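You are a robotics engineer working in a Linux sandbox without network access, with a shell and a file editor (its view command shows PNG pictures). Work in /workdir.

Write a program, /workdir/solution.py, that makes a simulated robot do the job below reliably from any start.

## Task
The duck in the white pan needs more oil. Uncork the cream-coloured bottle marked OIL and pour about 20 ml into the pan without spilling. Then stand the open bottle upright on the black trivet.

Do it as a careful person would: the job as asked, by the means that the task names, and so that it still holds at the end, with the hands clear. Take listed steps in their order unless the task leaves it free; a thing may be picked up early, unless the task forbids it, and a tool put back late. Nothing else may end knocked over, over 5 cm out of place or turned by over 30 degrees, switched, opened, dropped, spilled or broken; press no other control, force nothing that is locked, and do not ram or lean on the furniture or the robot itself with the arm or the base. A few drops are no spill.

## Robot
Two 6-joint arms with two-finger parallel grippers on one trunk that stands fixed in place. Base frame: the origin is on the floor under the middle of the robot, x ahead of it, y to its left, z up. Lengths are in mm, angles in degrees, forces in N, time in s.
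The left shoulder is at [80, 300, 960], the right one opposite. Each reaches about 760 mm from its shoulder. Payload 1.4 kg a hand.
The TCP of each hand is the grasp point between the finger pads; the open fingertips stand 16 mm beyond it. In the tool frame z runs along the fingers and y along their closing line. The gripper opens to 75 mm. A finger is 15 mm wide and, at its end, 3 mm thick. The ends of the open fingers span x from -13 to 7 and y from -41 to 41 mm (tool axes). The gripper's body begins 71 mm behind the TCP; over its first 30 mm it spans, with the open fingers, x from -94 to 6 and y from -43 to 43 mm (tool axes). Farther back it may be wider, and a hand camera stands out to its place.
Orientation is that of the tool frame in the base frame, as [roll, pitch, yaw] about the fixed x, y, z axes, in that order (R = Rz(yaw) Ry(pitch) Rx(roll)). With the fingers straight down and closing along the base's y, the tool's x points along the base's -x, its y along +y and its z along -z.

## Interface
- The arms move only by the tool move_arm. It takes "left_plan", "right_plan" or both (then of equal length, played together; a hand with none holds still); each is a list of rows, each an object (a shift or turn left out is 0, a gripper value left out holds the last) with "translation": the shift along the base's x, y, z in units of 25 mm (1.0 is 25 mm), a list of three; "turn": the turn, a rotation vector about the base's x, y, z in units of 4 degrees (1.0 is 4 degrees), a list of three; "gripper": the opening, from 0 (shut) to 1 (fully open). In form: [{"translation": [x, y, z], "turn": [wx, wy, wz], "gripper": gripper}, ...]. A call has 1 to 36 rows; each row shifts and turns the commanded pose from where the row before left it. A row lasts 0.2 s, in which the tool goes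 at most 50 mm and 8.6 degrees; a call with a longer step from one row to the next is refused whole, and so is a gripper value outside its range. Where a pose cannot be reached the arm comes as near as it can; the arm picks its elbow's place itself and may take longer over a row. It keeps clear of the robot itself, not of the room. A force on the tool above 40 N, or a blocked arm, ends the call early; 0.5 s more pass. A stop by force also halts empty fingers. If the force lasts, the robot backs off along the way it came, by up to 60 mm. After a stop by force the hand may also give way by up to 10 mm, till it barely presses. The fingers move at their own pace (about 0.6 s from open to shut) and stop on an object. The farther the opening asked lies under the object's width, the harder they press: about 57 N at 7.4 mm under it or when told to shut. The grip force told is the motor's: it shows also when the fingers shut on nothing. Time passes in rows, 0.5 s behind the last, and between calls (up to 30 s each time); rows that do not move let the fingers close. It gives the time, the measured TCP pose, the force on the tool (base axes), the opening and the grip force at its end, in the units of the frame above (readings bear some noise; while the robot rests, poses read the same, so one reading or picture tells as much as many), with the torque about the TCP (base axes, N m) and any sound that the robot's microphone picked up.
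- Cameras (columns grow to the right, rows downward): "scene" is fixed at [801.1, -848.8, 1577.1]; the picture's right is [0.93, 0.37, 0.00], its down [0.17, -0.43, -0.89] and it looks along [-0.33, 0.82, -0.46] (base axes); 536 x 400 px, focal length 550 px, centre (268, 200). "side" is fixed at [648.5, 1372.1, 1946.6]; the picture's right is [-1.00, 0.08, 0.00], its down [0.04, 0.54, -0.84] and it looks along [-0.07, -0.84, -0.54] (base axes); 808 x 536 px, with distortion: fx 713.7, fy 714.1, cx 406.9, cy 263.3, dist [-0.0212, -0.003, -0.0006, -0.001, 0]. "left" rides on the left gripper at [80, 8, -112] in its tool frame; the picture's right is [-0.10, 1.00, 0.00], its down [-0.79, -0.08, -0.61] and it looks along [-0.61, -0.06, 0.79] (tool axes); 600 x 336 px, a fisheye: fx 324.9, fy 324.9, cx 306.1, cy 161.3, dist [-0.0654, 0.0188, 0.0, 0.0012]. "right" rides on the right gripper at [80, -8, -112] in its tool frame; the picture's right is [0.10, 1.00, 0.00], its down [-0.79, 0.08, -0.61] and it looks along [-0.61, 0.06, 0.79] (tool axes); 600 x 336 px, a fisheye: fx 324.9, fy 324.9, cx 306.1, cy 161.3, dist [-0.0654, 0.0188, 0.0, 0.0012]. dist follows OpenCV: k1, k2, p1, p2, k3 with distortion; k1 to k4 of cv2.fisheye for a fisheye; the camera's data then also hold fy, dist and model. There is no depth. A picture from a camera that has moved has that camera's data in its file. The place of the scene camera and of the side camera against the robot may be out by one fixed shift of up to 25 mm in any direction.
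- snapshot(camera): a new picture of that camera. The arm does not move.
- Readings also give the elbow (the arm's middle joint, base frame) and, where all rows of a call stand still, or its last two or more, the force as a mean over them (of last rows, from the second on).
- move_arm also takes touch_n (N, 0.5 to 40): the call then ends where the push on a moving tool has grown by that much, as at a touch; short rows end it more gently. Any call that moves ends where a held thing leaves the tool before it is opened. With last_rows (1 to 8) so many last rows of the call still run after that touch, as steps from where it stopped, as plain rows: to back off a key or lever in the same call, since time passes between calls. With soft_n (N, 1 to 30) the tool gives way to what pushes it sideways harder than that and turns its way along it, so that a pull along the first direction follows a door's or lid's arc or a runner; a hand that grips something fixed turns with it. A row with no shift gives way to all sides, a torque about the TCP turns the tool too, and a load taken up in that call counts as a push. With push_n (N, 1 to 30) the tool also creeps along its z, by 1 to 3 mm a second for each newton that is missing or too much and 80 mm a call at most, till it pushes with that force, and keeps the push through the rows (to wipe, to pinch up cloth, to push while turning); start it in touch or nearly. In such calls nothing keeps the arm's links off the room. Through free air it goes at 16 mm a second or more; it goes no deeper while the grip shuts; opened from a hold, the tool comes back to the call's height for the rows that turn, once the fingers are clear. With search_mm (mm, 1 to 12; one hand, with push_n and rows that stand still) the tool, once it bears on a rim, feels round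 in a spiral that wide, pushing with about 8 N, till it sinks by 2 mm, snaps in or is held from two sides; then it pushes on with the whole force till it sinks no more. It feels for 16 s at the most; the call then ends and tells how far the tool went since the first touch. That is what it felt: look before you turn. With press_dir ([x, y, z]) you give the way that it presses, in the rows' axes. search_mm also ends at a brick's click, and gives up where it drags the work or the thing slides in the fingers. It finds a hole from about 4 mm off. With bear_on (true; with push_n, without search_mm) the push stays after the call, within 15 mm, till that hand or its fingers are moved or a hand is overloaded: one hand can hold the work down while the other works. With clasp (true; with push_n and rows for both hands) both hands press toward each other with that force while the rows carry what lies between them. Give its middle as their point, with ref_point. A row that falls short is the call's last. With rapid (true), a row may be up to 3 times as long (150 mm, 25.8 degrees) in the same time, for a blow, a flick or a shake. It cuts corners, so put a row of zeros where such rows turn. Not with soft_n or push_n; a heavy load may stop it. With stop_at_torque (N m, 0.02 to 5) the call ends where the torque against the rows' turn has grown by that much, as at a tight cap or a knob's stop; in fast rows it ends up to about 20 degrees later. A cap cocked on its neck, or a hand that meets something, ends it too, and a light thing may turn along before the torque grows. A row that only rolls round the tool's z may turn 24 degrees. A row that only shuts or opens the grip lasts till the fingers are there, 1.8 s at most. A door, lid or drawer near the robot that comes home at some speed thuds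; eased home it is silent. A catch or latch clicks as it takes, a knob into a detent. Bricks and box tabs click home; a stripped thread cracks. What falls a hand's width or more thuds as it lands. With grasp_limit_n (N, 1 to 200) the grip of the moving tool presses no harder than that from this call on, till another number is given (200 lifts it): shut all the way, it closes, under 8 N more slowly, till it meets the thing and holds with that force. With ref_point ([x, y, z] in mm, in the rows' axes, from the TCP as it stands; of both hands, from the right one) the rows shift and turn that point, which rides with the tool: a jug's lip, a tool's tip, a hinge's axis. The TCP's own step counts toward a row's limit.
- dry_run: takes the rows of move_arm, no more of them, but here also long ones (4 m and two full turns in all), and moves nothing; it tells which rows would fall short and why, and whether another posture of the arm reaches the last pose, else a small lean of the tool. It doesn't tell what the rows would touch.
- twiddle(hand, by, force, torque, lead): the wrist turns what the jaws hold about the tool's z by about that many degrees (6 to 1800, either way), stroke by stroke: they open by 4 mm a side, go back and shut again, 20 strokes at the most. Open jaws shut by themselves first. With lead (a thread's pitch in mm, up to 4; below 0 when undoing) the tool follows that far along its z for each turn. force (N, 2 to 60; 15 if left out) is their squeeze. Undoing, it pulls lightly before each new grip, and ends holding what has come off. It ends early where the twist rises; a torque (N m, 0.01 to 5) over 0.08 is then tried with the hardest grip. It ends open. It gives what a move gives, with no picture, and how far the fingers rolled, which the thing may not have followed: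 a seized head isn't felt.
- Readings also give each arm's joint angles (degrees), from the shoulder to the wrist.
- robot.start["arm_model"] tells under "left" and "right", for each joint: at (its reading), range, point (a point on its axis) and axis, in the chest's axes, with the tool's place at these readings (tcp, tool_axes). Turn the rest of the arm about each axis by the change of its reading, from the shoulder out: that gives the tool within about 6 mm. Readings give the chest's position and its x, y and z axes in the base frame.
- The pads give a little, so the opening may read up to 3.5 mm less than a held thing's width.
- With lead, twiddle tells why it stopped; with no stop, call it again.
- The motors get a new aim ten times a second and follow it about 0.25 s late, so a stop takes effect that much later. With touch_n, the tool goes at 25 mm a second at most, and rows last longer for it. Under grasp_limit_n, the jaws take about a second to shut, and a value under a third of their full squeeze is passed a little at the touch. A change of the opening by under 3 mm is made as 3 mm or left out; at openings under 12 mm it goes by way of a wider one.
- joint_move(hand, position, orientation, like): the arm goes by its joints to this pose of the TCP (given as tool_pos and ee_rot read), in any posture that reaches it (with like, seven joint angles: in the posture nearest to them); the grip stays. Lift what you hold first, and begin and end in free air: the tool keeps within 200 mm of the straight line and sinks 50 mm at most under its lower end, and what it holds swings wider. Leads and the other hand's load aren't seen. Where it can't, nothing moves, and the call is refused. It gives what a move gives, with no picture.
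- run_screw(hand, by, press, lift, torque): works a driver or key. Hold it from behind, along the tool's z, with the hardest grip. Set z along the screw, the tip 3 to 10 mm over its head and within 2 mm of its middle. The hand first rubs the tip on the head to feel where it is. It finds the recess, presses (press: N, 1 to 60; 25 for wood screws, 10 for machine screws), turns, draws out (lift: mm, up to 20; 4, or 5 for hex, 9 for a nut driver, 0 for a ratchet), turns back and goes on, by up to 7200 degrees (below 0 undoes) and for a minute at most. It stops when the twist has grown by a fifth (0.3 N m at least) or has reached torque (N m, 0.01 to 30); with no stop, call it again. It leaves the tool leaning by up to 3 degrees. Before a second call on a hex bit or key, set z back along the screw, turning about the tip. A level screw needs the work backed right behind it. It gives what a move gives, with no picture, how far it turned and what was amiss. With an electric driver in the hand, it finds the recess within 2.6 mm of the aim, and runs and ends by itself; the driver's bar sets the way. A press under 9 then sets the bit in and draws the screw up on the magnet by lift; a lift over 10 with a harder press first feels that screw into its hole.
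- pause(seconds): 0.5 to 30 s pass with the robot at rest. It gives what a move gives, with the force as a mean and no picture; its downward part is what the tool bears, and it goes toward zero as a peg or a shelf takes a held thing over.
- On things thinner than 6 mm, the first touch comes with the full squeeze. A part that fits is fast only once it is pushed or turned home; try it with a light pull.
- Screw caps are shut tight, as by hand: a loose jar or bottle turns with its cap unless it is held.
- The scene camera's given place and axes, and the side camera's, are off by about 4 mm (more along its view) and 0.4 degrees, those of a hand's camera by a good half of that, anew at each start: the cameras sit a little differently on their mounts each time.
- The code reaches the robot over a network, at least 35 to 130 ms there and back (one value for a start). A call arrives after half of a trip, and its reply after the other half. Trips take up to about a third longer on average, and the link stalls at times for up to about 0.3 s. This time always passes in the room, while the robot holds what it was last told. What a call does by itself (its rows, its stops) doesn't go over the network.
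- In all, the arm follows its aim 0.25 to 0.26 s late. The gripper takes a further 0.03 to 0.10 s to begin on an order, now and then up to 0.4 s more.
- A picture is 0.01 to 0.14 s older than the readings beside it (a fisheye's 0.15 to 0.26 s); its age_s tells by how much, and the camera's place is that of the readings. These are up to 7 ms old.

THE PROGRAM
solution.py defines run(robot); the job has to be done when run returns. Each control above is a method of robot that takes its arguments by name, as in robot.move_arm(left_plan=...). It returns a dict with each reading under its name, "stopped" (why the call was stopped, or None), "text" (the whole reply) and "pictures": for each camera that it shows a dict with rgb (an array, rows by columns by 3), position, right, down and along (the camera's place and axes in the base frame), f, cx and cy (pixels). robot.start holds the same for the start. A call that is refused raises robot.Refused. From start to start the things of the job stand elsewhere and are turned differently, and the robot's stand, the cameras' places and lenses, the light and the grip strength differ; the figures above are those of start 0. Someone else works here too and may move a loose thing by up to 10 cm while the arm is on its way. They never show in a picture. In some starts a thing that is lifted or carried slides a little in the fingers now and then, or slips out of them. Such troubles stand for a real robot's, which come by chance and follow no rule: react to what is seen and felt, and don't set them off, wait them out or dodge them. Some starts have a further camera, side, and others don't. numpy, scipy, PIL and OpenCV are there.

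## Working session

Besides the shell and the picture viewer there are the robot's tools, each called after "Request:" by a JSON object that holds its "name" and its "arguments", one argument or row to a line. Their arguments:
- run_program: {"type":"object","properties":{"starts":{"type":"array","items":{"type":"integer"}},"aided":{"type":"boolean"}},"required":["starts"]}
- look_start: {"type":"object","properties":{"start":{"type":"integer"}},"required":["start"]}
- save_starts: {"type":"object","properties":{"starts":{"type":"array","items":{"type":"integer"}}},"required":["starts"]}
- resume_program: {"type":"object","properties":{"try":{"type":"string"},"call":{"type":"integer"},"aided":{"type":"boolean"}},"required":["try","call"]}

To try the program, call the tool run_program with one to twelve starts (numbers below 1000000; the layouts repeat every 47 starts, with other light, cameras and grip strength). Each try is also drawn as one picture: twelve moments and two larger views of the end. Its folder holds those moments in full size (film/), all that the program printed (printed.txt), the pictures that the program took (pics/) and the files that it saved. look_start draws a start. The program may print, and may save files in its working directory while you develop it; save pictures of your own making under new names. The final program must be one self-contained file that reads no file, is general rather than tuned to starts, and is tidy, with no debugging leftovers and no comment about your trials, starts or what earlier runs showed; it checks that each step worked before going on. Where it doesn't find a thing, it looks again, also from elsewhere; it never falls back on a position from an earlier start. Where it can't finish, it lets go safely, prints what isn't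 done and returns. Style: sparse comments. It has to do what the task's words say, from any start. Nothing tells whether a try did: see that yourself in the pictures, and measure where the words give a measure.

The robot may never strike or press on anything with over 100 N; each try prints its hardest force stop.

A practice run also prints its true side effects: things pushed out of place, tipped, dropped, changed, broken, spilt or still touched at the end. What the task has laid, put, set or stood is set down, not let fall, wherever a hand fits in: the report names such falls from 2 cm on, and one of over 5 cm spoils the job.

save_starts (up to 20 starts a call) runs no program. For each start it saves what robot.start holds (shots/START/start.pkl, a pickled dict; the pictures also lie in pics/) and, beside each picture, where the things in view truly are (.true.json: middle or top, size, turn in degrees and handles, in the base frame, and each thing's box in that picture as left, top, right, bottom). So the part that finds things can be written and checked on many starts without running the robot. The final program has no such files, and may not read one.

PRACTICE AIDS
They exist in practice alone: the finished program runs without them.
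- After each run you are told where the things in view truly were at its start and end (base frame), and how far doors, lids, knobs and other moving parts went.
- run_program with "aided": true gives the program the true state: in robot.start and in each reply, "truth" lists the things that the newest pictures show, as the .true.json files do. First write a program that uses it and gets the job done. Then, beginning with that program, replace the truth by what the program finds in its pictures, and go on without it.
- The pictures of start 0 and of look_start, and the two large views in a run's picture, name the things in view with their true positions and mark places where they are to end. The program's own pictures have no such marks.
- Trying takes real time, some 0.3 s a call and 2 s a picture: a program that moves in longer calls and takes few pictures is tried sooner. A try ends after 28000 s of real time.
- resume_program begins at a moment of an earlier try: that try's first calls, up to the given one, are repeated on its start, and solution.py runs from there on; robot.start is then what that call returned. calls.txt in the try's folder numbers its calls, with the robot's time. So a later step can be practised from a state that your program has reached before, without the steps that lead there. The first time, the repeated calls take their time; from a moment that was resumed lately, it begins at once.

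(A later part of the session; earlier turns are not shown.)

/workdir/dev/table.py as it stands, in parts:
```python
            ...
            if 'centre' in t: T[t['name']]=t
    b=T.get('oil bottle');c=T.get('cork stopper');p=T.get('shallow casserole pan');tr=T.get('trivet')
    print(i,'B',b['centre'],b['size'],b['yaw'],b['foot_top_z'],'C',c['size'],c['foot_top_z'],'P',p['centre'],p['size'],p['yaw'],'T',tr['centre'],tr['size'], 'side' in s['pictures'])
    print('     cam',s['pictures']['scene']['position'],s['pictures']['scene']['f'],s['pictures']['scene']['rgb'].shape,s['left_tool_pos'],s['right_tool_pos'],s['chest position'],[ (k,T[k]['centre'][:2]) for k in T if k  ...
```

View /workdir/dev/scene0.png

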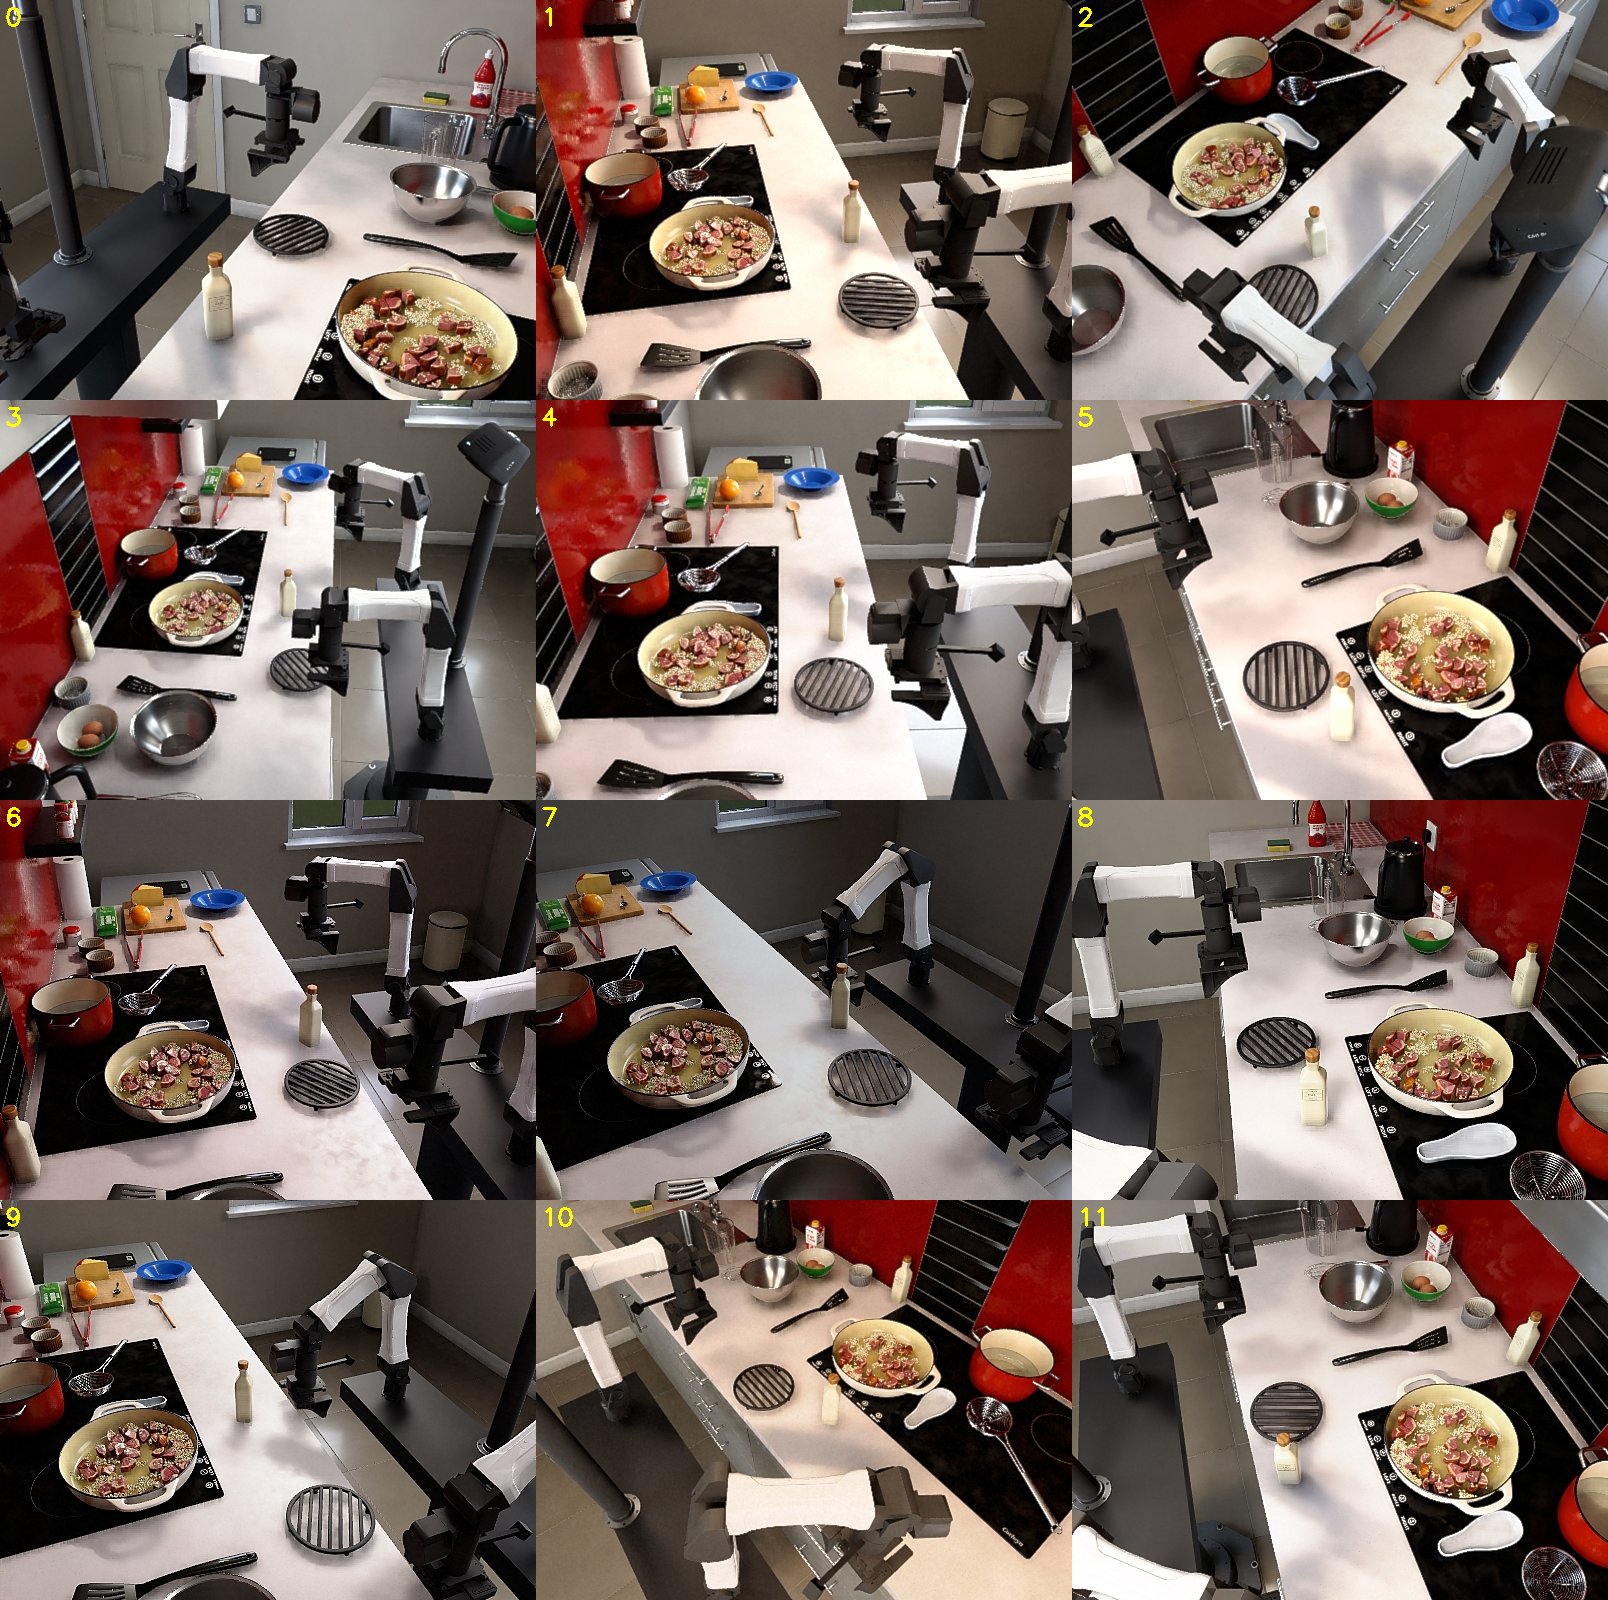

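```bash
cd /workdir; python3 - <<'E'
import cv2,pickle,numpy as np,json
ims=[]
for i in range(40):
    s=pickle.load(open(f'/workdir/shots/{i}/start.pkl','rb'))
    p=s['pictures'].get('side')
    print(i, None if p is None else (p['position'],p['f'],p['rgb'].shape), s['pictures']['left']['f'],s['pictures']['left']['cx'],s['pictures']['left']['rgb'].shape, s['pictures']['left']['dist'])
    if p is None: continue
    im=cv2.resize(p['rgb'][:,:,::-1],(536,356)).copy()
    cv2.putText(im,str(i),(5,25),0,0.8,(0,255,255),2); ims.append(im)
cv2.imwrite(f'/workdir/dev/side0.png',np.vstack([np.hstack(ims[r*3:r*3+3]) for r in range(4)]))
cr=[]
for i in range(40):
    s=pickle.load(open(f'/workdir/shots/{i}/start.pkl','rb'))
    T={t['name']:t for t in json.load(open(f'shots/{i}/pics/000_scene.true.json'))['things'] if 'box' in t}
    if 'oil bottle' not in T: print('no',i); cr.append(np.zeros((360,180,3),np.uint8)); continue
    b=T['oil bottle']['box']; cx=(b[0]+b[2])//2; cy=(b[1]+b[3])//2-5
    im=cv2.copyMakeBorder(s['pictures']['scene']['rgb'][:,:,::-1],100,100,100,100,0)
    c=cv2.resize(im[cy+40:cy+160,cx+70:cx+130],None,fx=3,fy=3,interpolation=cv2.INTER_CUBIC)
    cv2.putText(c,f"{i} {T['oil bottle']['yaw']:.0f}",(5,25),0,0.6,(0,255,255),2);cr.append(c)
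cv2.imwrite('dev/bott.png',np.vstack([np.hstack(cr[r*10:r*10+10]) for r in range(4)]))
E
```

```text
0 (array([ 648.5, 1372.1, 1946.6]), 713.7, (536, 808, 3)) 324.9 306.1 (336, 600, 3) [-0.0654  0.0188  0.      0.0012]
1 (array([  279.7, -1515.4,  1939.5]), 713.7, (536, 808, 3)) 324.9 306.1 (336, 600, 3) [-0.0654  0.0188  0.      0.0012]
2 (array([ 302.2, -516.3, 2283.8]), 713.7, (536, 808, 3)) 324.9 306.1 (336, 600, 3) [-0.0654  0.0188  0.      0.0012]
3 (array([  670.7, -1134.3,  1813.8]), 713.7, (536, 808, 3)) 324.9 306.1 (336, 600, 3) [-0.0654  0.0188  0.      0.0012]
4 (array([-271.9, -894.8, 2326.8]), 713.7, (536, 808, 3)) 324.9 306.1 (336, 600, 3) [-0.0654  0.0188  0.      0.0012]
5 (array([ 969.,  705., 2045.]), 713.7, (536, 808, 3)) 324.9 306.1 (336, 600, 3) [-0.0654  0.0188  0.      0.0012]
6 (array([ 848.6,  354.5, 1856.3]), 713.7, (536, 808, 3)) 324.9 306.1 (336, 600, 3) [-0.0654  0.0188  0.      0.0012]
7 (array([ 796.6, -872. , 1560.2]), 619.8, (536, 808, 3)) 324.9 306.1 (336, 600, 3) [-0.0654  0.0188  0.      0.0012]
8 (array([ 801.9,  887.8, 1912.9]), 713.7, (536, 808, 3)) 324.9 306.1 (336, 600, 3) [-0.0654  0.0188  0.      0.0012]
9 (array([ 767.9,  445. , 2292.4]), 713.7, (536, 808, 3)) 324.9 306.1 (336, 600, 3) [-0.0654  0.0188  0.      0.0012]
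10 (array([ 798.9,  553.3, 1729.8]), 713.7, (536, 808, 3)) 324.9 306.1 (336, 600, 3) [-0.0654  0.0188  0.      0.0012]
11 (array([ 747.1,  532.1, 1764.2]), 713.7, (536, 808, 3)) 324.9 306.1 (336, 600, 3) [-0.0654  0.0188  0.      0.0012]
12 (array([ 862.9,  445.6, 1818.5]), 711.8, (536, 808, 3)) 324.9 306.1 (336, 600, 3) [-0.0654  0.0188  0.      0.0012]
13 (array([ 656.7,  180.2, 1995.2]), 713.7, (536, 808, 3)) 324.9 306.1 (336, 600, 3) [-0.0654  0.0188  0.      0.0012]
14 (array([ 405.6,  162.6, 1993.5]), 657.9, (536, 808, 3)) 324.9 306.1 (336, 600, 3) [-0.0654  0.0188  0.      0.0012]
15 (array([ 626.8,  182.8, 2031.8]), 713.7, (536, 808, 3)) 324.9 306.1 (336, 600, 3) [-0.0654  0.0188  0.      0.0012]
16 (array([   5.1, -856.4, 1963.2]), 713.7, (536, 808, 3)) 324.9 306.1 (336, 600, 3) [-0.0654  0.0188  0.      0.0012]
17 (array([ 731.4,  444.4, 1852.2]), 676.2, (536, 808, 3)) 324.9 306.1 (336, 600, 3) [-0.0654  0.0188  0.      0.0012]
18 (array([ 391.9, -632.7, 1826.7]), 692.3, (536, 808, 3)) 324.9 306.1 (336, 600, 3) [-0.0654  0.0188  0.      0.0012]
19 (array([ -352.8, -1083.4,  2106. ]), 713.7, (536, 808, 3)) 324.9 306.1 (336, 600, 3) [-0.0654  0.0188  0.      0.0012]
20 (array([ 696.2,  363.5, 2294.5]), 713.7, (536, 808, 3)) 324.9 306.1 (336, 600, 3) [-0.0654  0.0188  0.      0.0012]
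21 (array([ 883.8,  376.9, 1863.1]), 713.7, (536, 808, 3)) 324.9 306.1 (336, 600, 3) [-0.0654  0.0188  0.      0.0012]
22 (array([ 573.4,  439.8, 2289.7]), 713.7, (536, 808, 3)) 324.9 306.1 (336, 600, 3) [-0.0654  0.0188  0.      0.0012]
23 (array([ 874.6,  459.1, 1775.2]), 713.7, (536, 808, 3)) 324.9 306.1 (336, 600, 3) [-0.0654  0.0188  0.      0.0012]
24 (array([  428.6, -1187.7,  1769.3]), 713.7, (536, 808, 3)) 324.9 306.1 (336, 600, 3) [-0.0654  0.0188  0.      0.0012]
25 (array([ 427.7,  749.5, 2087.5]), 713.7, (536, 808, 3)) 324.9 306.1 (336, 600, 3) [-0.0654  0.0188  0.      0.0012]
26 (array([ 858.1,  378.9, 1844.7]), 705.7, (536, 808, 3)) 324.9 306.1 (336, 600, 3) [-0.0654  0.0188  0.      0.0012]
27 (array([ 749.7,  972.8, 1832.5]), 713.7, (536, 808, 3)) 324.9 306.1 (336, 600, 3) [-0.0654  0.0188  0.      0.0012]
28 (array([ 657.3,  673. , 1737.4]), 695.5, (536, 808, 3)) 324.9 306.1 (336, 600, 3) [-0.0654  0.0188  0.      0.0012]
29 (array([ 185.3, -150.2, 1961.1]), 713.7, (536, 808, 3)) 324.9 306.1 (336, 600, 3) [-0.0654  0.0188  0.      0.0012]
30 (array([ 271.2,  357.7, 2276. ]), 713.7, (536, 808, 3)) 324.9 306.1 (336, 600, 3) [-0.0654  0.0188  0.      0.0012]
31 (array([ 655. ,  276. , 1991.2]), 713.7, (536, 808, 3)) 324.9 306.1 (336, 600, 3) [-0.0654  0.0188  0.      0.0012]
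32 (array([ 730.4,  693. , 1580.9]), 713.7, (536, 808, 3)) 324.9 306.1 (336, 600, 3) [-0.0654  0.0188  0.      0.0012]
33 (array([ 970.9,  435.7, 1836.8]), 713.7, (536, 808, 3)) 324.9 306.1 (336, 600, 3) [-0.0654  0.0188  0.      0.0012]
34 (array([ 730.8,  786.9, 2010.8]), 713.7, (536, 808, 3)) 324.9 306.1 (336, 600, 3) [-0.0654  0.0188  0.      0.0012]
35 (array([ 506.1, -773.6, 1700.3]), 713.7, (536, 808, 3)) 324.9 306.1 (336, 600, 3) [-0.0654  0.0188  0.      0.0012]
36 (array([ 359.5,  678.5, 1607.1]), 610.6, (536, 808, 3)) 324.9 306.1 (336, 600, 3) [-0.0654  0.0188  0.      0.0012]
37 (array([ 678.4,  999.2, 1776.6]), 713.7, (536, 808, 3)) 324.9 306.1 (336, 600, 3) [-0.0654  0.0188  0.      0.0012]
38 (array([ -45. , -592.4, 2125.3]), 680.2, (536, 808, 3)) 324.9 306.1 (336, 600, 3) [-0.0654  0.0188  0.      0.0012]
39 (array([  29.5, -904.5, 1931.3]), 713.7, (536, 808, 3)) 324.9 306.1 (336, 600, 3) [-0.0654  0.0188  0.      0.0012]
```

View /workdir/dev/bott.png

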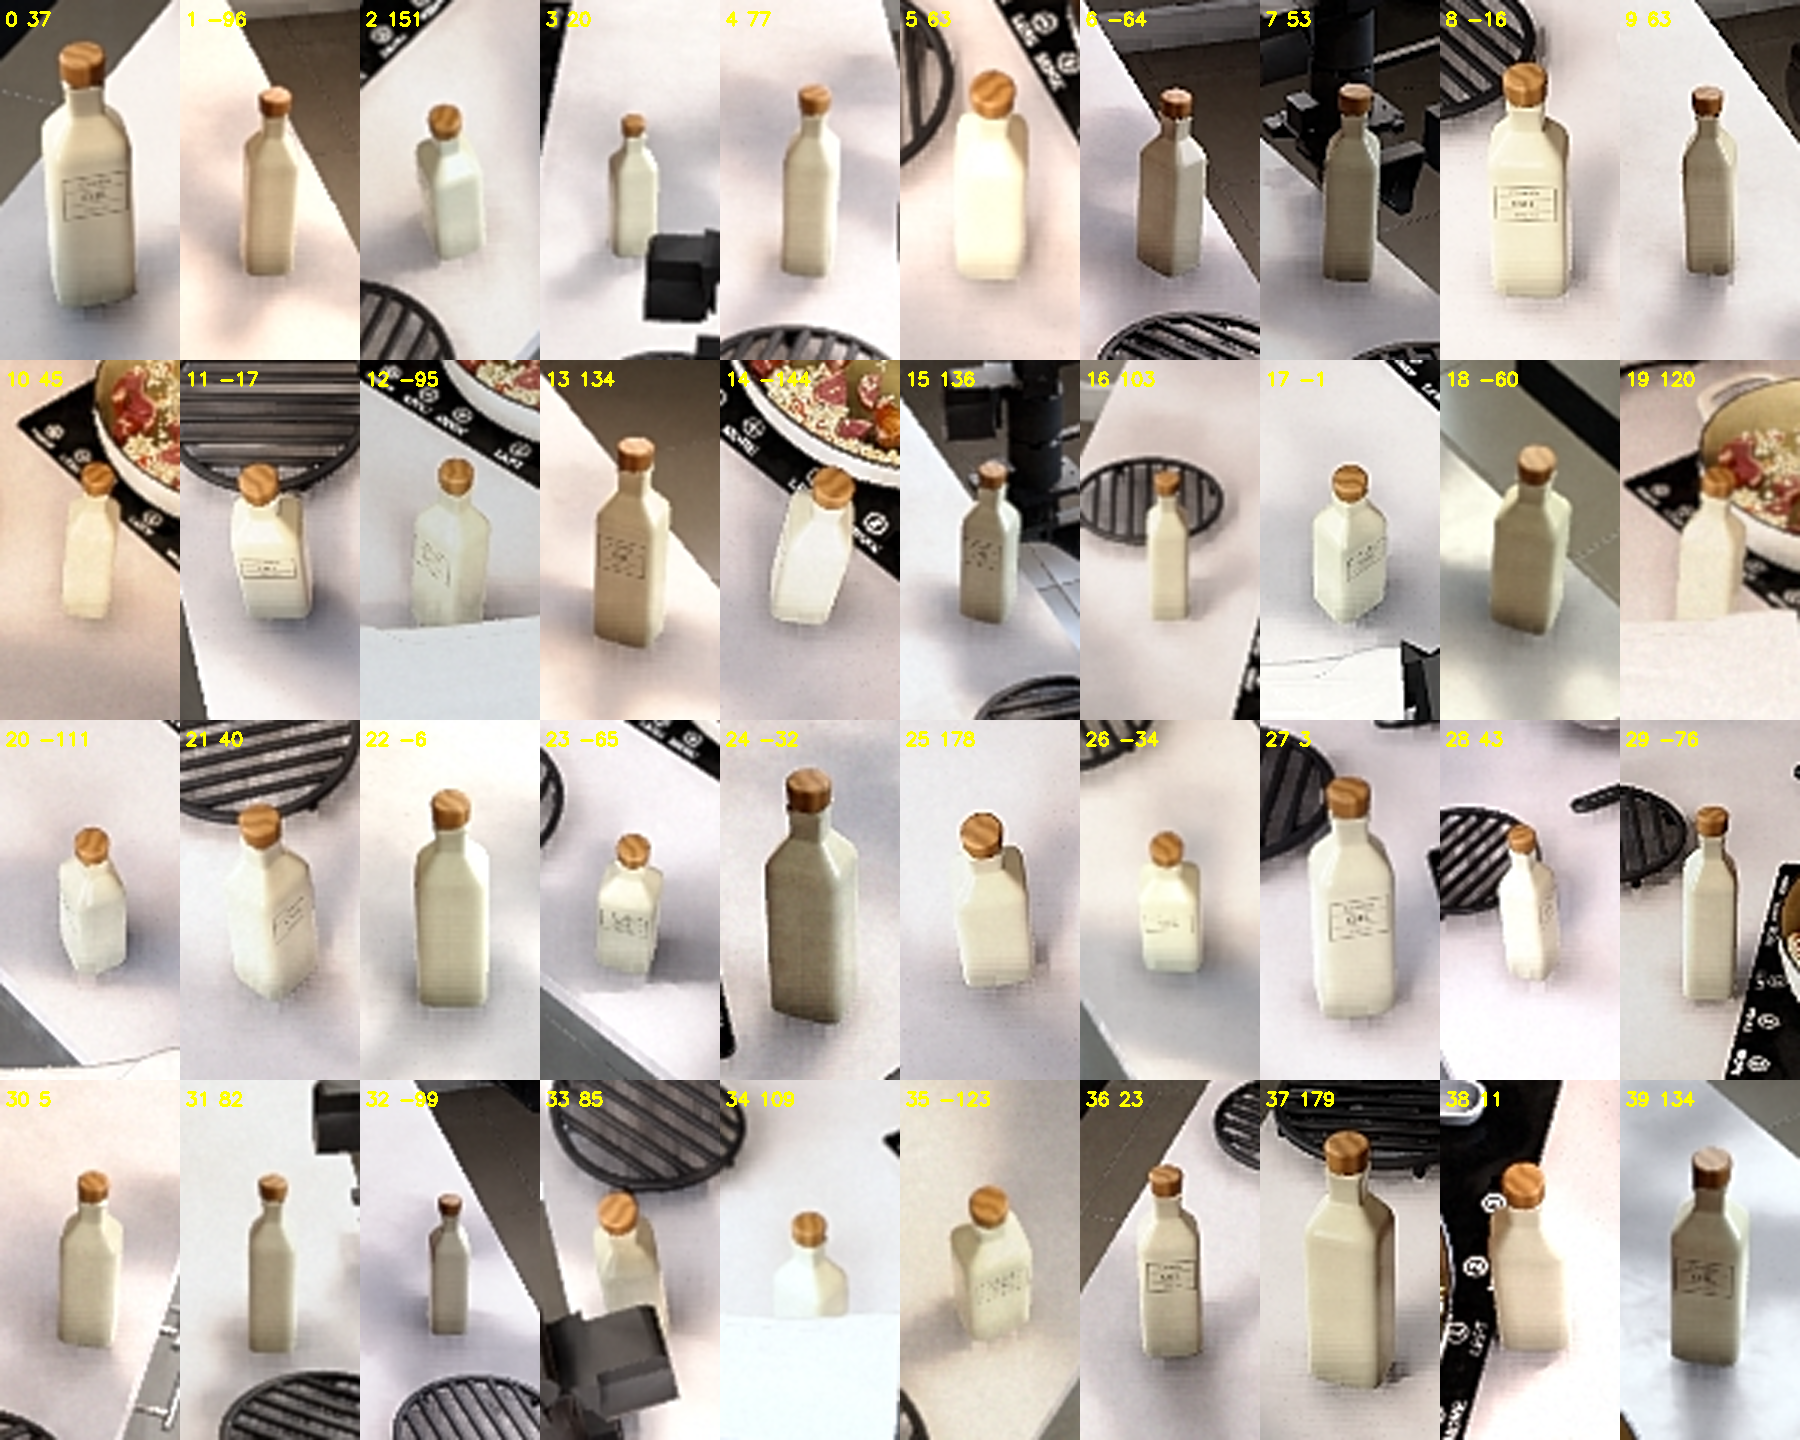

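```bash
cd /workdir; cat > dev/kin.py <<'E'
import numpy as np, pickle
from scipy.spatial.transform import Rotation as Rot
from scipy.optimize import least_squares
J=[0,1,3,4,5,6]
def rot(axis,deg):
    a=np.radians(deg); x,y,z=axis/np.linalg.norm(axis)
    K=np.array([[0,-z,y],[z,0,-x],[-y,x,0]])
    return np.eye(3)+np.sin(a)*K+(1-np.cos(a))*K@K
class Kin:
    def __init__(s,start,hand):
        m=start['arm_model'][hand]; c=np.array(start['chest position'])
        s.at=np.array(m['at'])[J]; s.rng=np.array(m['range'])[J]
        s.pt=np.array(m['point'])[J]+c; s.ax=np.array(m['axis'])[J]
        s.ax/=np.linalg.norm(s.ax,axis=1)[:,None]
        s.tcp=np.array(m['tcp'])+c; s.R=Rot.from_matrix(np.array(m['tool_axes']).T).as_matrix()
    def fk(s,q,full=False):
        R=np.eye(3);t=np.zeros(3);P=[];A=[]
        for i in range(6):
            P.append(R@s.pt[i]+t);A.append(R@s.ax[i])
            r=rot(s.ax[i],q[i]-s.at[i]); t=t+R@(s.pt[i]-r@s.pt[i]); R=R@r
        if full: return R@s.tcp+t,R@s.R,np.array(P),np.array(A)
        return R@s.tcp+t,R@s.R
    def ik(s,p,R,q0=None,it=60):
        q=np.array(s.at if q0 is None else q0,float)
        for _ in range(it):
            p0,R0,P,A=s.fk(q,True)
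            e=np.r_[p-p0,200*Rot.from_matrix(R@R0.T).as_rotvec()]
            if np.linalg.norm(e)<0.05: break
            Jm=np.vstack([np.cross(A,p0-P).T,200*A.T])
            dq=np.degrees(np.linalg.solve(Jm.T@Jm+25*np.eye(6),Jm.T@e))
            dq*=min(1,20/np.abs(dq).max())
            q=np.clip(q+dq,s.rng[:,0],s.rng[:,1])
        return q,np.linalg.norm(e)
    def margin(s,q): return np.minimum(q-s.rng[:,0],s.rng[:,1]-q).min()
def hand_R(yaw,pitch,roll=0):
    y,p=np.radians([yaw,pitch])
    z=np.array([np.cos(y)*np.cos(p),np.sin(y)*np.cos(p),-np.sin(p)])
    yy=np.array([-np.sin(y),np.cos(y),0]); x=np.cross(yy,z)
    return np.c_[x,yy,z]@rot(np.array([0,0,1.]),roll)
if __name__=='__main__':
    st=pickle.load(open('shots/0/start.pkl','rb'))
    k=Kin(st,'left')
    np.set_printoptions(precision=0,suppress=True,linewidth=200)
    print(k.fk([0,0,90,0,90,0],True))
    for pitch in (0,10,20,30,45):
      print('pitch',pitch)
      for d in (320,360,400,450,500,550,600,650,700,740):
        row=''
        for yaw in (0,15,30,45,60):
            q,e=k.ik(np.array([60+d,300,985.]),hand_R(yaw,pitch),[0,20,120,-40,90,0])
            row+=f' | {q} ' if e<1 else f' | {"--- %.0f"%e:^33} '
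        print(d,row)
E
python3 dev/kin.py
```

```text
(array([ 565.,  300., 1240.]), array([[ 0.,  0.,  1.],
       [-0.,  1., -0.],
       [-1., -0.,  0.]]), array([[  60.,  300.,  919.],
       [  80.,  300.,  960.],
       [  80.,  300., 1224.],
       [ 325.,  300., 1284.],
       [ 399.,  300., 1324.],
       [ 434.,  300., 1284.]]), array([[ 0.,  0., -1.],
       [ 0.,  1.,  0.],
       [ 0.,  1., -0.],
       [ 0.,  1.,  0.],
       [-0.,  0.,  1.],
       [-1.,  0., -0.]]))
pitch 0
320  | [  0. -32. 174. -52.  90.  -0.]  | [ 15. -26. 172. -55. 120.  -0.]  | [ 25. -15. 167. -61. 145.  -0.]  | [ 30.  -5. 159. -64. 165.  -0.]  |              --- 49               
360  | [  0. -16. 167. -61.  90.  -0.]  | [ 12. -13. 165. -62. 117.  -0.]  | [ 21.  -5. 159. -64. 141.  -0.]  | [ 26.   3. 151. -64. 161.   0.]  | [ 27.  11. 141. -62. 177.   0.] 
400  | [  0.  -5. 159. -64.  90.  -0.]  | [ 10.  -2. 157. -64. 115.  -0.]  | [ 18.   3. 151. -64. 138.  -0.]  | [ 23.  10. 143. -63. 158.   0.]  | [ 24.  18. 132. -60. 174.   0.] 
450  | [  0.   6. 148. -64.  90.  -0.]  | [  8.   8. 146. -64. 113.  -0.]  | [ 15.  12. 140. -62. 135.  -0.]  | [ 19.  18. 131. -60. 154.  -0.]  | [ 21.  25. 121. -56. 171.   0.] 
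500  | [  0.  15. 136. -61.  90.  -0.]  | [  7.  17. 134. -61. 112.  -0.]  | [ 13.  21. 128. -59. 133.  -0.]  | [ 17.  26. 119. -55. 152.  -0.]  | [ 19.  33. 107. -51. 169.  -0.] 
550  | [  0.  24. 123. -57.  90.  -0.]  | [  6.  25. 121. -56. 111.  -0.]  | [ 12.  29. 115. -54. 132.  -0.]  | [ 15.  35. 105. -50. 150.  -0.]  | [ 17.  42.  92. -44. 167.  -0.] 
600  | [  0.  32. 109. -52.  90.  -0.]  | [  6.  33. 107. -51. 111.  -0.]  | [ 10.  37. 100. -48. 130.  -0.]  | [ 14.  44.  89. -43. 149.  -0.]  | [ 16.  52.  73. -35. 166.  -0.] 
650  | [  0.  41.  94. -45.  90.  -0.]  | [  5.  43.  91. -44. 110.  -0.]  | [  9.  47.  83. -40. 129.  -0.]  | [ 12.  54.  69. -34. 147.  -0.]  | [ 14.  66.  46. -22. 164.  -0.] 
700  | [  0.  51.  75. -36.  90.  -0.]  | [  5.  53.  71. -35. 110.  -0.]  | [  9.  59.  61. -30. 129.  -0.]  | [ 11.  70.  38. -18. 146.  -0.]  |              --- 29               
740  | [  0.  62.  54. -26.  90.  -0.]  | [  4.  65.  49. -24. 109.  -0.]  | [  8.  75.  28. -13. 128.  -0.]  |              --- 29                |              --- 66               
pitch 10
320  | [  0. -38. 165. -27.  90.   0.]  | [ 13. -34. 163. -28. 118.   5.]  | [ 23. -25. 158. -26. 142.  13.]  | [ 28. -15. 147. -11. 160.  29.]  | [ 29.   4. 122.  50. 170.  85.] 
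360  | [  0. -23. 159. -36.  90.   0.]  | [ 11. -20. 157. -35. 116.   5.]  | [ 19. -14. 151. -32. 138.  11.]  | [ 24.  -6. 142. -19. 157.  24.]  | [ 26.   7. 120.  30. 169.  66.] 
400  | [  0. -12. 151. -40.  90.  -0.]  | [  9. -10. 150. -39. 114.   4.]  | [ 16.  -4. 144. -35. 136.  10.]  | [ 21.   2. 134. -23. 154.  21.]  | [ 23.  12. 115.  17. 168.  54.] 
450  | [  0.   0. 141. -41.  90.  -0.]  | [  8.   2. 139. -40. 112.   4.]  | [ 14.   6. 134. -36. 133.   9.]  | [ 18.  12. 124. -25. 151.  19.]  | [ 20.  20. 106.   9. 166.  45.] 
500  | [  0.  10. 130. -40.  90.  -0.]  | [  7.  12. 128. -39. 111.   4.]  | [ 12.  16. 122. -34. 131.   9.]  | [ 16.  21. 112. -23. 149.  17.]  | [ 18.  29.  94.   6. 164.  39.] 
550  | [  0.  20. 117. -37.  90.  -0.]  | [  6.  21. 115. -35. 110.   4.]  | [ 11.  25. 109. -31. 130.   8.]  | [ 14.  31.  98. -20. 148.  16.]  | [ 16.  39.  79.   8. 163.  35.] 
600  | [  0.  29. 103. -32.  90.  -0.]  | [  5.  31. 101. -31. 110.   4.]  | [ 10.  34.  94. -25. 129.   8.]  | [ 13.  41.  81. -14. 146.  15.]  | [ 15.  52.  58.  14. 162.  32.] 
650  | [  0.  39.  86. -26.  90.  -0.]  | [  5.  41.  84. -24. 109.   4.]  | [  9.  45.  75. -18. 128.   8.]  | [ 12.  53.  60.  -5. 145.  15.]  |               --- 9               
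700  | [  0.  51.  66. -17.  90.  -0.]  | [  4.  53.  62. -14. 109.   3.]  | [  8.  59.  50.  -6. 127.   8.]  |               --- 7                |              --- 43               
740  | [ 0. 65. 40. -4. 90. -0.]  | [  4.  69.  32.   0. 109.   3.]  |              --- 14                |              --- 44                |              --- 82               
pitch 20
320  | [  0. -36. 155.  -9.  90.   0.]  | [ 11. -33. 153.  -8. 115.  10.]  | [ 20. -26. 148.  -3. 136.  22.]  | [ 24. -15. 137.  14. 152.  42.]  | [ 26.   0. 119.  50. 160.  79.] 
360  | [  0. -23. 149. -16.  90.   0.]  | [  9. -21. 147. -14. 113.   9.]  | [ 17. -15. 142.  -8. 133.  20.]  | [ 21.  -7. 132.   7. 149.  38.]  | [ 23.   6. 114.  42. 159.  70.] 
400  | [  0. -13. 142. -19.  90.   0.]  | [  8. -11. 140. -18. 111.   8.]  | [ 14.  -6. 135. -12. 131.  18.]  | [ 18.   1. 125.   3. 147.  34.]  | [ 20.  13. 107.  36. 158.  64.] 
450  | [  0.  -1. 132. -21.  90.   0.]  | [  7.   0. 130. -19. 110.   8.]  | [ 12.   4. 124. -13. 129.  17.]  | [ 16.  11. 114.   2. 145.  32.]  | [ 18.  21.  96.  33. 157.  58.] 
500  | [  0.   9. 121. -20.  90.   0.]  | [  6.  11. 119. -18. 109.   7.]  | [ 11.  15. 113. -12. 128.  16.]  | [ 14.  21. 102.   3. 144.  30.]  | [ 16.  31.  82.  33. 156.  54.] 
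550  | [  0.  19. 108. -17.  90.   0.]  | [  5.  21. 106. -15. 109.   7.]  | [  9.  24.  99.  -8. 127.  16.]  | [ 13.  31.  87.   6. 142.  28.]  | [ 14.  43.  64.  37. 155.  51.] 
600  | [  0.  30.  93. -13.  90.   0.]  | [  5.  31.  91. -10. 108.   7.]  | [  8.  35.  83.  -3. 126.  15.]  | [ 11.  42.  69.  12. 141.  27.]  | [ 13.  61.  31.  49. 154.  48.] 
650  | [ 0. 41. 75. -6. 90. -0.]  | [  4.  42.  72.  -3. 108.   7.]  | [  8.  47.  62.   5. 125.  15.]  | [ 10.  59.  39.  25. 141.  26.]  |              --- 35               
700  | [ 0. 55. 49.  6. 90. -0.]  | [  4.  58.  44.   9. 108.   7.]  |               --- 2                |              --- 33                |              --- 73               
740  |              --- 15                |              --- 21                |              --- 38                |              --- 67                |              --- 106              
pitch 30
320  | [  0. -31. 144.   6.  90.   0.]  | [  9. -28. 143.   8. 111.  12.]  | [ 16. -23. 138.  14. 128.  27.]  | [ 20. -13. 129.  29. 142.  47.]  | [ 22.  -1. 115.  53. 149.  75.] 
360  | [  0. -20. 139.   1.  90.   0.]  | [  7. -18. 137.   3. 109.  12.]  | [ 14. -13. 132.  10. 127.  25.]  | [ 18.  -5. 123.  24. 140.  44.]  | [ 19.   6. 108.  48. 148.  70.] 
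400  | [  0. -10. 132.  -1.  90.   0.]  | [  6.  -9. 130.   1. 108.  11.]  | [ 12.  -4. 125.   7. 125.  24.]  | [ 15.   3. 115.  22. 139.  41.]  | [ 17.  13. 100.  46. 148.  66.] 
450  | [  0.   1. 121.  -2.  90.   0.]  | [  5.   2. 120.  -0. 108.  11.]  | [ 10.   6. 114.   7. 124.  23.]  | [ 13.  13. 104.  21. 137.  39.]  | [ 15.  23.  88.  46. 147.  62.] 
500  | [  0.  12. 110.  -1.  90.   0.]  | [  5.  13. 108.   1. 107.  10.]  | [  9.  17. 102.   8. 123.  22.]  | [ 12.  23.  91.  23. 136.  37.]  | [ 14.  34.  71.  49. 146.  59.] 
550  | [ 0. 22. 96.  2. 90.  0.]  | [  4.  23.  94.   4. 107.  10.]  | [  8.  27.  87.  12. 122.  21.]  | [ 11.  34.  74.  27. 136.  36.]  | [ 12.  48.  48.  56. 146.  57.] 
600  | [ 0. 33. 79.  8. 90.  0.]  | [  4.  35.  77.  10. 106.  10.]  | [  7.  39.  68.  19. 121.  21.]  | [ 10.  48.  50.  36. 135.  35.]  |              --- 19               
650  | [ 0. 47. 57. 17. 90.  0.]  | [  3.  49.  53.  20. 106.   9.]  | [  6.  56.  38.  31. 121.  20.]  |              --- 19                |              --- 57               
700  |              --- 11                |              --- 17                |              --- 33                |              --- 60                |              --- 97               
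740  |              --- 46                |              --- 52                |              --- 67                |              --- 93                |              --- 128              
pitch 45
320  | [  0. -20. 129.  26.  90.   0.]  | [  5. -19. 128.  28. 104.  15.]  | [ 10. -15. 124.  34. 117.  31.]  | [ 13.  -9. 117.  44. 127.  49.]  | [ 15.  -1. 109.  58. 133.  69.] 
360  | [  0. -11. 122.  24.  90.   0.]  | [  5.  -9. 121.  25. 104.  14.]  | [  9.  -6. 117.  31. 116.  29.]  | [ 12.  -0. 110.  42. 126.  47.]  | [ 13.   7. 100.  56. 133.  67.] 
400  | [  0.  -2. 114.  23.  90.   0.]  | [  4.  -1. 113.  25. 103.  14.]  | [  8.   3. 109.  31. 116.  29.]  | [ 10.   8. 101.  41. 126.  46.]  | [ 12.  16.  91.  57. 132.  65.] 
450  | [  0.   9. 103.  23.  90.   0.]  | [  4.  10. 101.  25. 103.  13.]  | [  7.  13.  96.  32. 115.  28.]  | [  9.  19.  88.  43. 125.  44.]  | [ 10.  27.  75.  59. 132.  63.] 
500  | [ 0. 20. 89. 26. 90.  0.]  | [  3.  21.  87.  28. 103.  13.]  | [  6.  24.  82.  35. 114.  27.]  | [  8.  30.  72.  47. 124.  43.]  | [  9.  40.  55.  66. 131.  62.] 
550  | [ 0. 32. 72. 32. 90.  0.]  | [  3.  33.  69.  34. 102.  13.]  | [  5.  37.  62.  42. 114.  27.]  | [  7.  45.  47.  56. 124.  42.]  |               --- 9               
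600  | [ 0. 47. 46. 42. 90.  0.]  | [  2.  49.  42.  45. 102.  13.]  | [  5.  59.  23.  59. 114.  26.]  |              --- 22                |              --- 50               
650  |              --- 26                |              --- 30                |              --- 42                |              --- 62                |              --- 88               
700  |              --- 66                |              --- 70                |              --- 82                |              --- 102               |              --- 129              
740  |              --- 99                |              --- 103               |              --- 115               |              --- 134               |              --- 159              
```

```bash
cd /workdir; cat > solution.py <<'E'
import numpy as np, time, pickle
from scipy.spatial.transform import Rotation as Rot
def run(robot):
    s=robot.start
    print([a for a in dir(robot) if not a.startswith('_')])
    print(s.keys()); print(s.get('truth'))
    def show(r):
        print({k:v for k,v in r.items() if k not in('pictures',)}); print(list(r.get('pictures',{}).keys()),type(r.get('pictures')))
    r=robot.move_arm(right_plan=[{'translation':[0,0,1]}]*6); show(r)
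    for i in range(3):
        r=robot.move_arm(right_plan=[{'translation':[0,0,0]}]*2); print(r['t'],r['right_tool_pos'],r['right_ee_rot'],r['right_contact_force'])
    r=robot.move_arm(right_plan=[{'translation':[0.3,0,0],'turn':[0,-1,0]}]*18); print(r['text'])
    for i in range(5):
        r=robot.move_arm(right_plan=[{'translation':[0,0,0.08]}]*1); print(r['t'],r['right_tool_pos'],r['right_ee_rot'],r['right_contact_force'])
    show(robot.dry_run(right_plan=[{'translation':[30,0,0]}]))
    show(robot.pause(seconds=1))
    for c in ('scene','side','right'):
        show(robot.snapshot(camera=c))
E
```

```text
(no output)
```

Request:
{"name": "run_program", "arguments": {
  "starts": [1],
  "aided": true
}}

```text
start 1: the program ran to its end; ended at 13 s after 15 calls; force stops 0; side effects: none; picture: runs/003_start1/film.png
truly, at the start (base frame, mm): oil bottle middle [414.0, -125.0, 976.0], turned -96.0 degrees; shallow casserole pan middle [770.0, -110.0, 934.0], turned -90.0 degrees; trivet top [418.0, 130.0, 918.0], turned 164.0 degrees; trivet middle [418.0, 130.0, 909.0], turned 164.0 degrees; cork stopper middle [414.0, -125.0, 1055.0], turned -96.0 degrees; top drawer unit drawer middle [640.0, 350.0, 777.0], slid to 0.0 (shut 0.0, open 635.0); steel mixing bowl middle [715.0, 400.0, 950.0], turned -90.0 degrees; slotted turner middle [758.0, 217.0, 916.0], turned -2.0 degrees; hob power key middle [624.0, 10.0, 905.0], slid to -0.0 (shut 0.0, open 2.0)
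truly, at the end (base frame, mm): oil bottle middle [414.0, -125.0, 976.0], turned -96.0 degrees; shallow casserole pan middle [770.0, -110.0, 934.0], turned -90.0 degrees; trivet top [418.0, 130.0, 918.0], turned 164.0 degrees; trivet middle [418.0, 130.0, 909.0], turned 164.0 degrees; cork stopper middle [414.0, -125.0, 1055.0], turned -96.0 degrees; right zone key middle [624.0, -250.0, 905.0], slid to -0.0 (shut 0.0, open 2.0); middle zone key middle [624.0, -195.0, 905.0], slid to -0.0 (shut 0.0, open 2.0); top pan drawer unit pan drawer middle [639.0, -350.0, 776.0], slid to 0.0 (shut 0.0, open 635.0); top drawer unit drawer middle [640.0, 350.0, 777.0], slid to 0.0 (shut 0.0, open 635.0); spoon rest middle [743.0, -325.0, 915.0], turned -89.0 degrees; steel mixing bowl middle [715.0, 400.0, 950.0], turned -90.0 degrees; duck piece middle [680.0, -190.0, 921.0], turned -90.0 degrees; left zone key middle [624.0, -140.0, 905.0], slid to -0.0 (shut 0.0, open 2.0); duck piece middle [704.0, -208.0, 924.0], turned -90.0 degrees; slotted turner middle [758.0, 217.0, 916.0], turned -2.0 degrees; wire skimmer middle [777.0, -562.0, 916.0], turned -114.0 degrees
truly, parts that move: top drawer unit drawer slides from 0 (shut) to 635 (open) mm: 0 at the start, 0 to 0 on the way, 0 at the end; hob power key slides from 0 (shut) to 2 (open) mm: -0 at the start, -0 to -0 on the way, -0 at the end; right zone key slides from 0 (shut) to 2 (open) mm: -0 at the start, -0 to -0 on the way, -0 at the end; top pan drawer unit pan drawer slides from 0 (shut) to 635 (open) mm: 0 at the start, 0 to 0 on the way, 0 at the end; middle zone key slides from 0 (shut) to 2 (open) mm: -0 at the start, -0 to -0 on the way, -0 at the end; left zone key slides from 0 (shut) to 2 (open) mm: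 -0 at the start, -0 to -0 on the way, -0 at the end
0], 'size': [49.0, 43.0, 152.0], 'yaw': -96.0, 'tilt': 0, 'foot_top_z': [900.0, 1052.0]}, {'name': 'shallow casserole pan', 'centre': [770.0, -110.0, 934.0], 'size': [374.0, 305.0, 58.0], 'yaw': -90.0, 'tilt': 0, 'foot_top_z': [905.0, 963.0], 'handles': [[778.0, -290.0, 958.0], [761.0, 70.0, 958.0]]}, {'name': 'trivet', 'top': [418.0, 130.0, 918.0], 'size': [122.0, 122.0], 'yaw': 164.0}, {'name': 'trivet', 'centre': [418.0, 130.0, 909.0], 'size': [180.0, 180.0, 18.0], 'yaw': 164.0, 'tilt': 0, 'foot_top_z': [900.0, 918.0]}, {'name': 'cork stopper', 'centre': [414.0, -125.0, 1055.0], 'size': [27.0, 27.0, 27.0], 'yaw': -96.0, 'tilt': 0, 'foot_top_z': [1042.0, 1069.0]}, {'name': 'right zone key', 'centre': [624.0, -250.0, 905.0], 'handles': [[624.0, -250.0, 907.0]], 'moves': 'slides', 'axis': [0.0, 0.0, -1.0], 'now': -0.0, 'shut_open': [0.0, 2.0]}, {'name': 'middle zone key', 'centre': [624.0, -195.0, 905.0], 'handles': [[624.0, -195.0, 907.0]], 'moves': 'slides', 'axis': [0.0, 0.0, -1.0], 'now': -0.0, 'shut_open': [0.0, 2.0]}, {'name': 'top pan drawer unit pan drawer', 'centre': [639.0, -350.0, 776.0], 'handles': [[322.0, -350.0, 797.0]], 'moves': 'slides', 'axis': [-1.0, 0.0, 0.0], 'now': 0.0, 'shut_open': [0.0, 635.0]}, {'name': 'top drawer unit drawer', 'centre': [640.0, 350.0, 777.0], 'handles': [[322.0, 350.0, 797.0]], 'moves': 'slides', 'axis': [-1.0, 0.0, 0.0], 'now': 0.0, 'shut_open': [0.0, 635.0]}, {'name': 'spoon rest', 'centre': [743.0, -325.0, 915.0], 'size': [76.0, 189.0, 20.0], 'yaw': -89.0, 'tilt': 0, 'foot_top_z': [905.0, 925.0]}, {'name': 'steel mixing bowl', 'centre': [715.0, 400.0, 950.0], 'size': [210.0, 207.0, 100.0], 'yaw': -90.0, 'tilt': 0, 'foot_top_z': [900.0, 1000.0]}, {'name': 'duck piece', 'centre':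 [680.0, -190.0, 921.0], 'size': [32.0, 19.0, 22.0], 'yaw': -90.0, 'tilt': 0, 'foot_top_z': [910.0, 932.0]}, {'name': 'left zone key', 'centre': [624.0, -140.0, 905.0], 'handles': [[624.0, -140.0, 907.0]], 'moves': 'slides', 'axis': [0.0, 0.0, -1.0], 'now': -0.0, 'shut_open': [0.0, 2.0]}, {'name': 'duck piece', 'centre': [704.0, -208.0, 924.0], 'size': [35.0, 16.0, 29.0], 'yaw': -90.0, 'tilt': 0, 'foot_top_z': [910.0, 939.0]}, {'name': 'slotted turner', 'centre': [758.0, 217.0, 916.0], 'size': [336.0, 62.0, 32.0], 'yaw': -2.0, 'tilt': 0, 'foot_top_z': [900.0, 932.0]}, {'name': 'wire skimmer', 'centre': [777.0, -562.0, 916.0], 'size': [372.0, 118.0, 51.0], 'yaw': -114.0, 'tilt': 7, 'foot_top_z': [869.0, 964.0]}]}
['right'] <class 'dict'>
```

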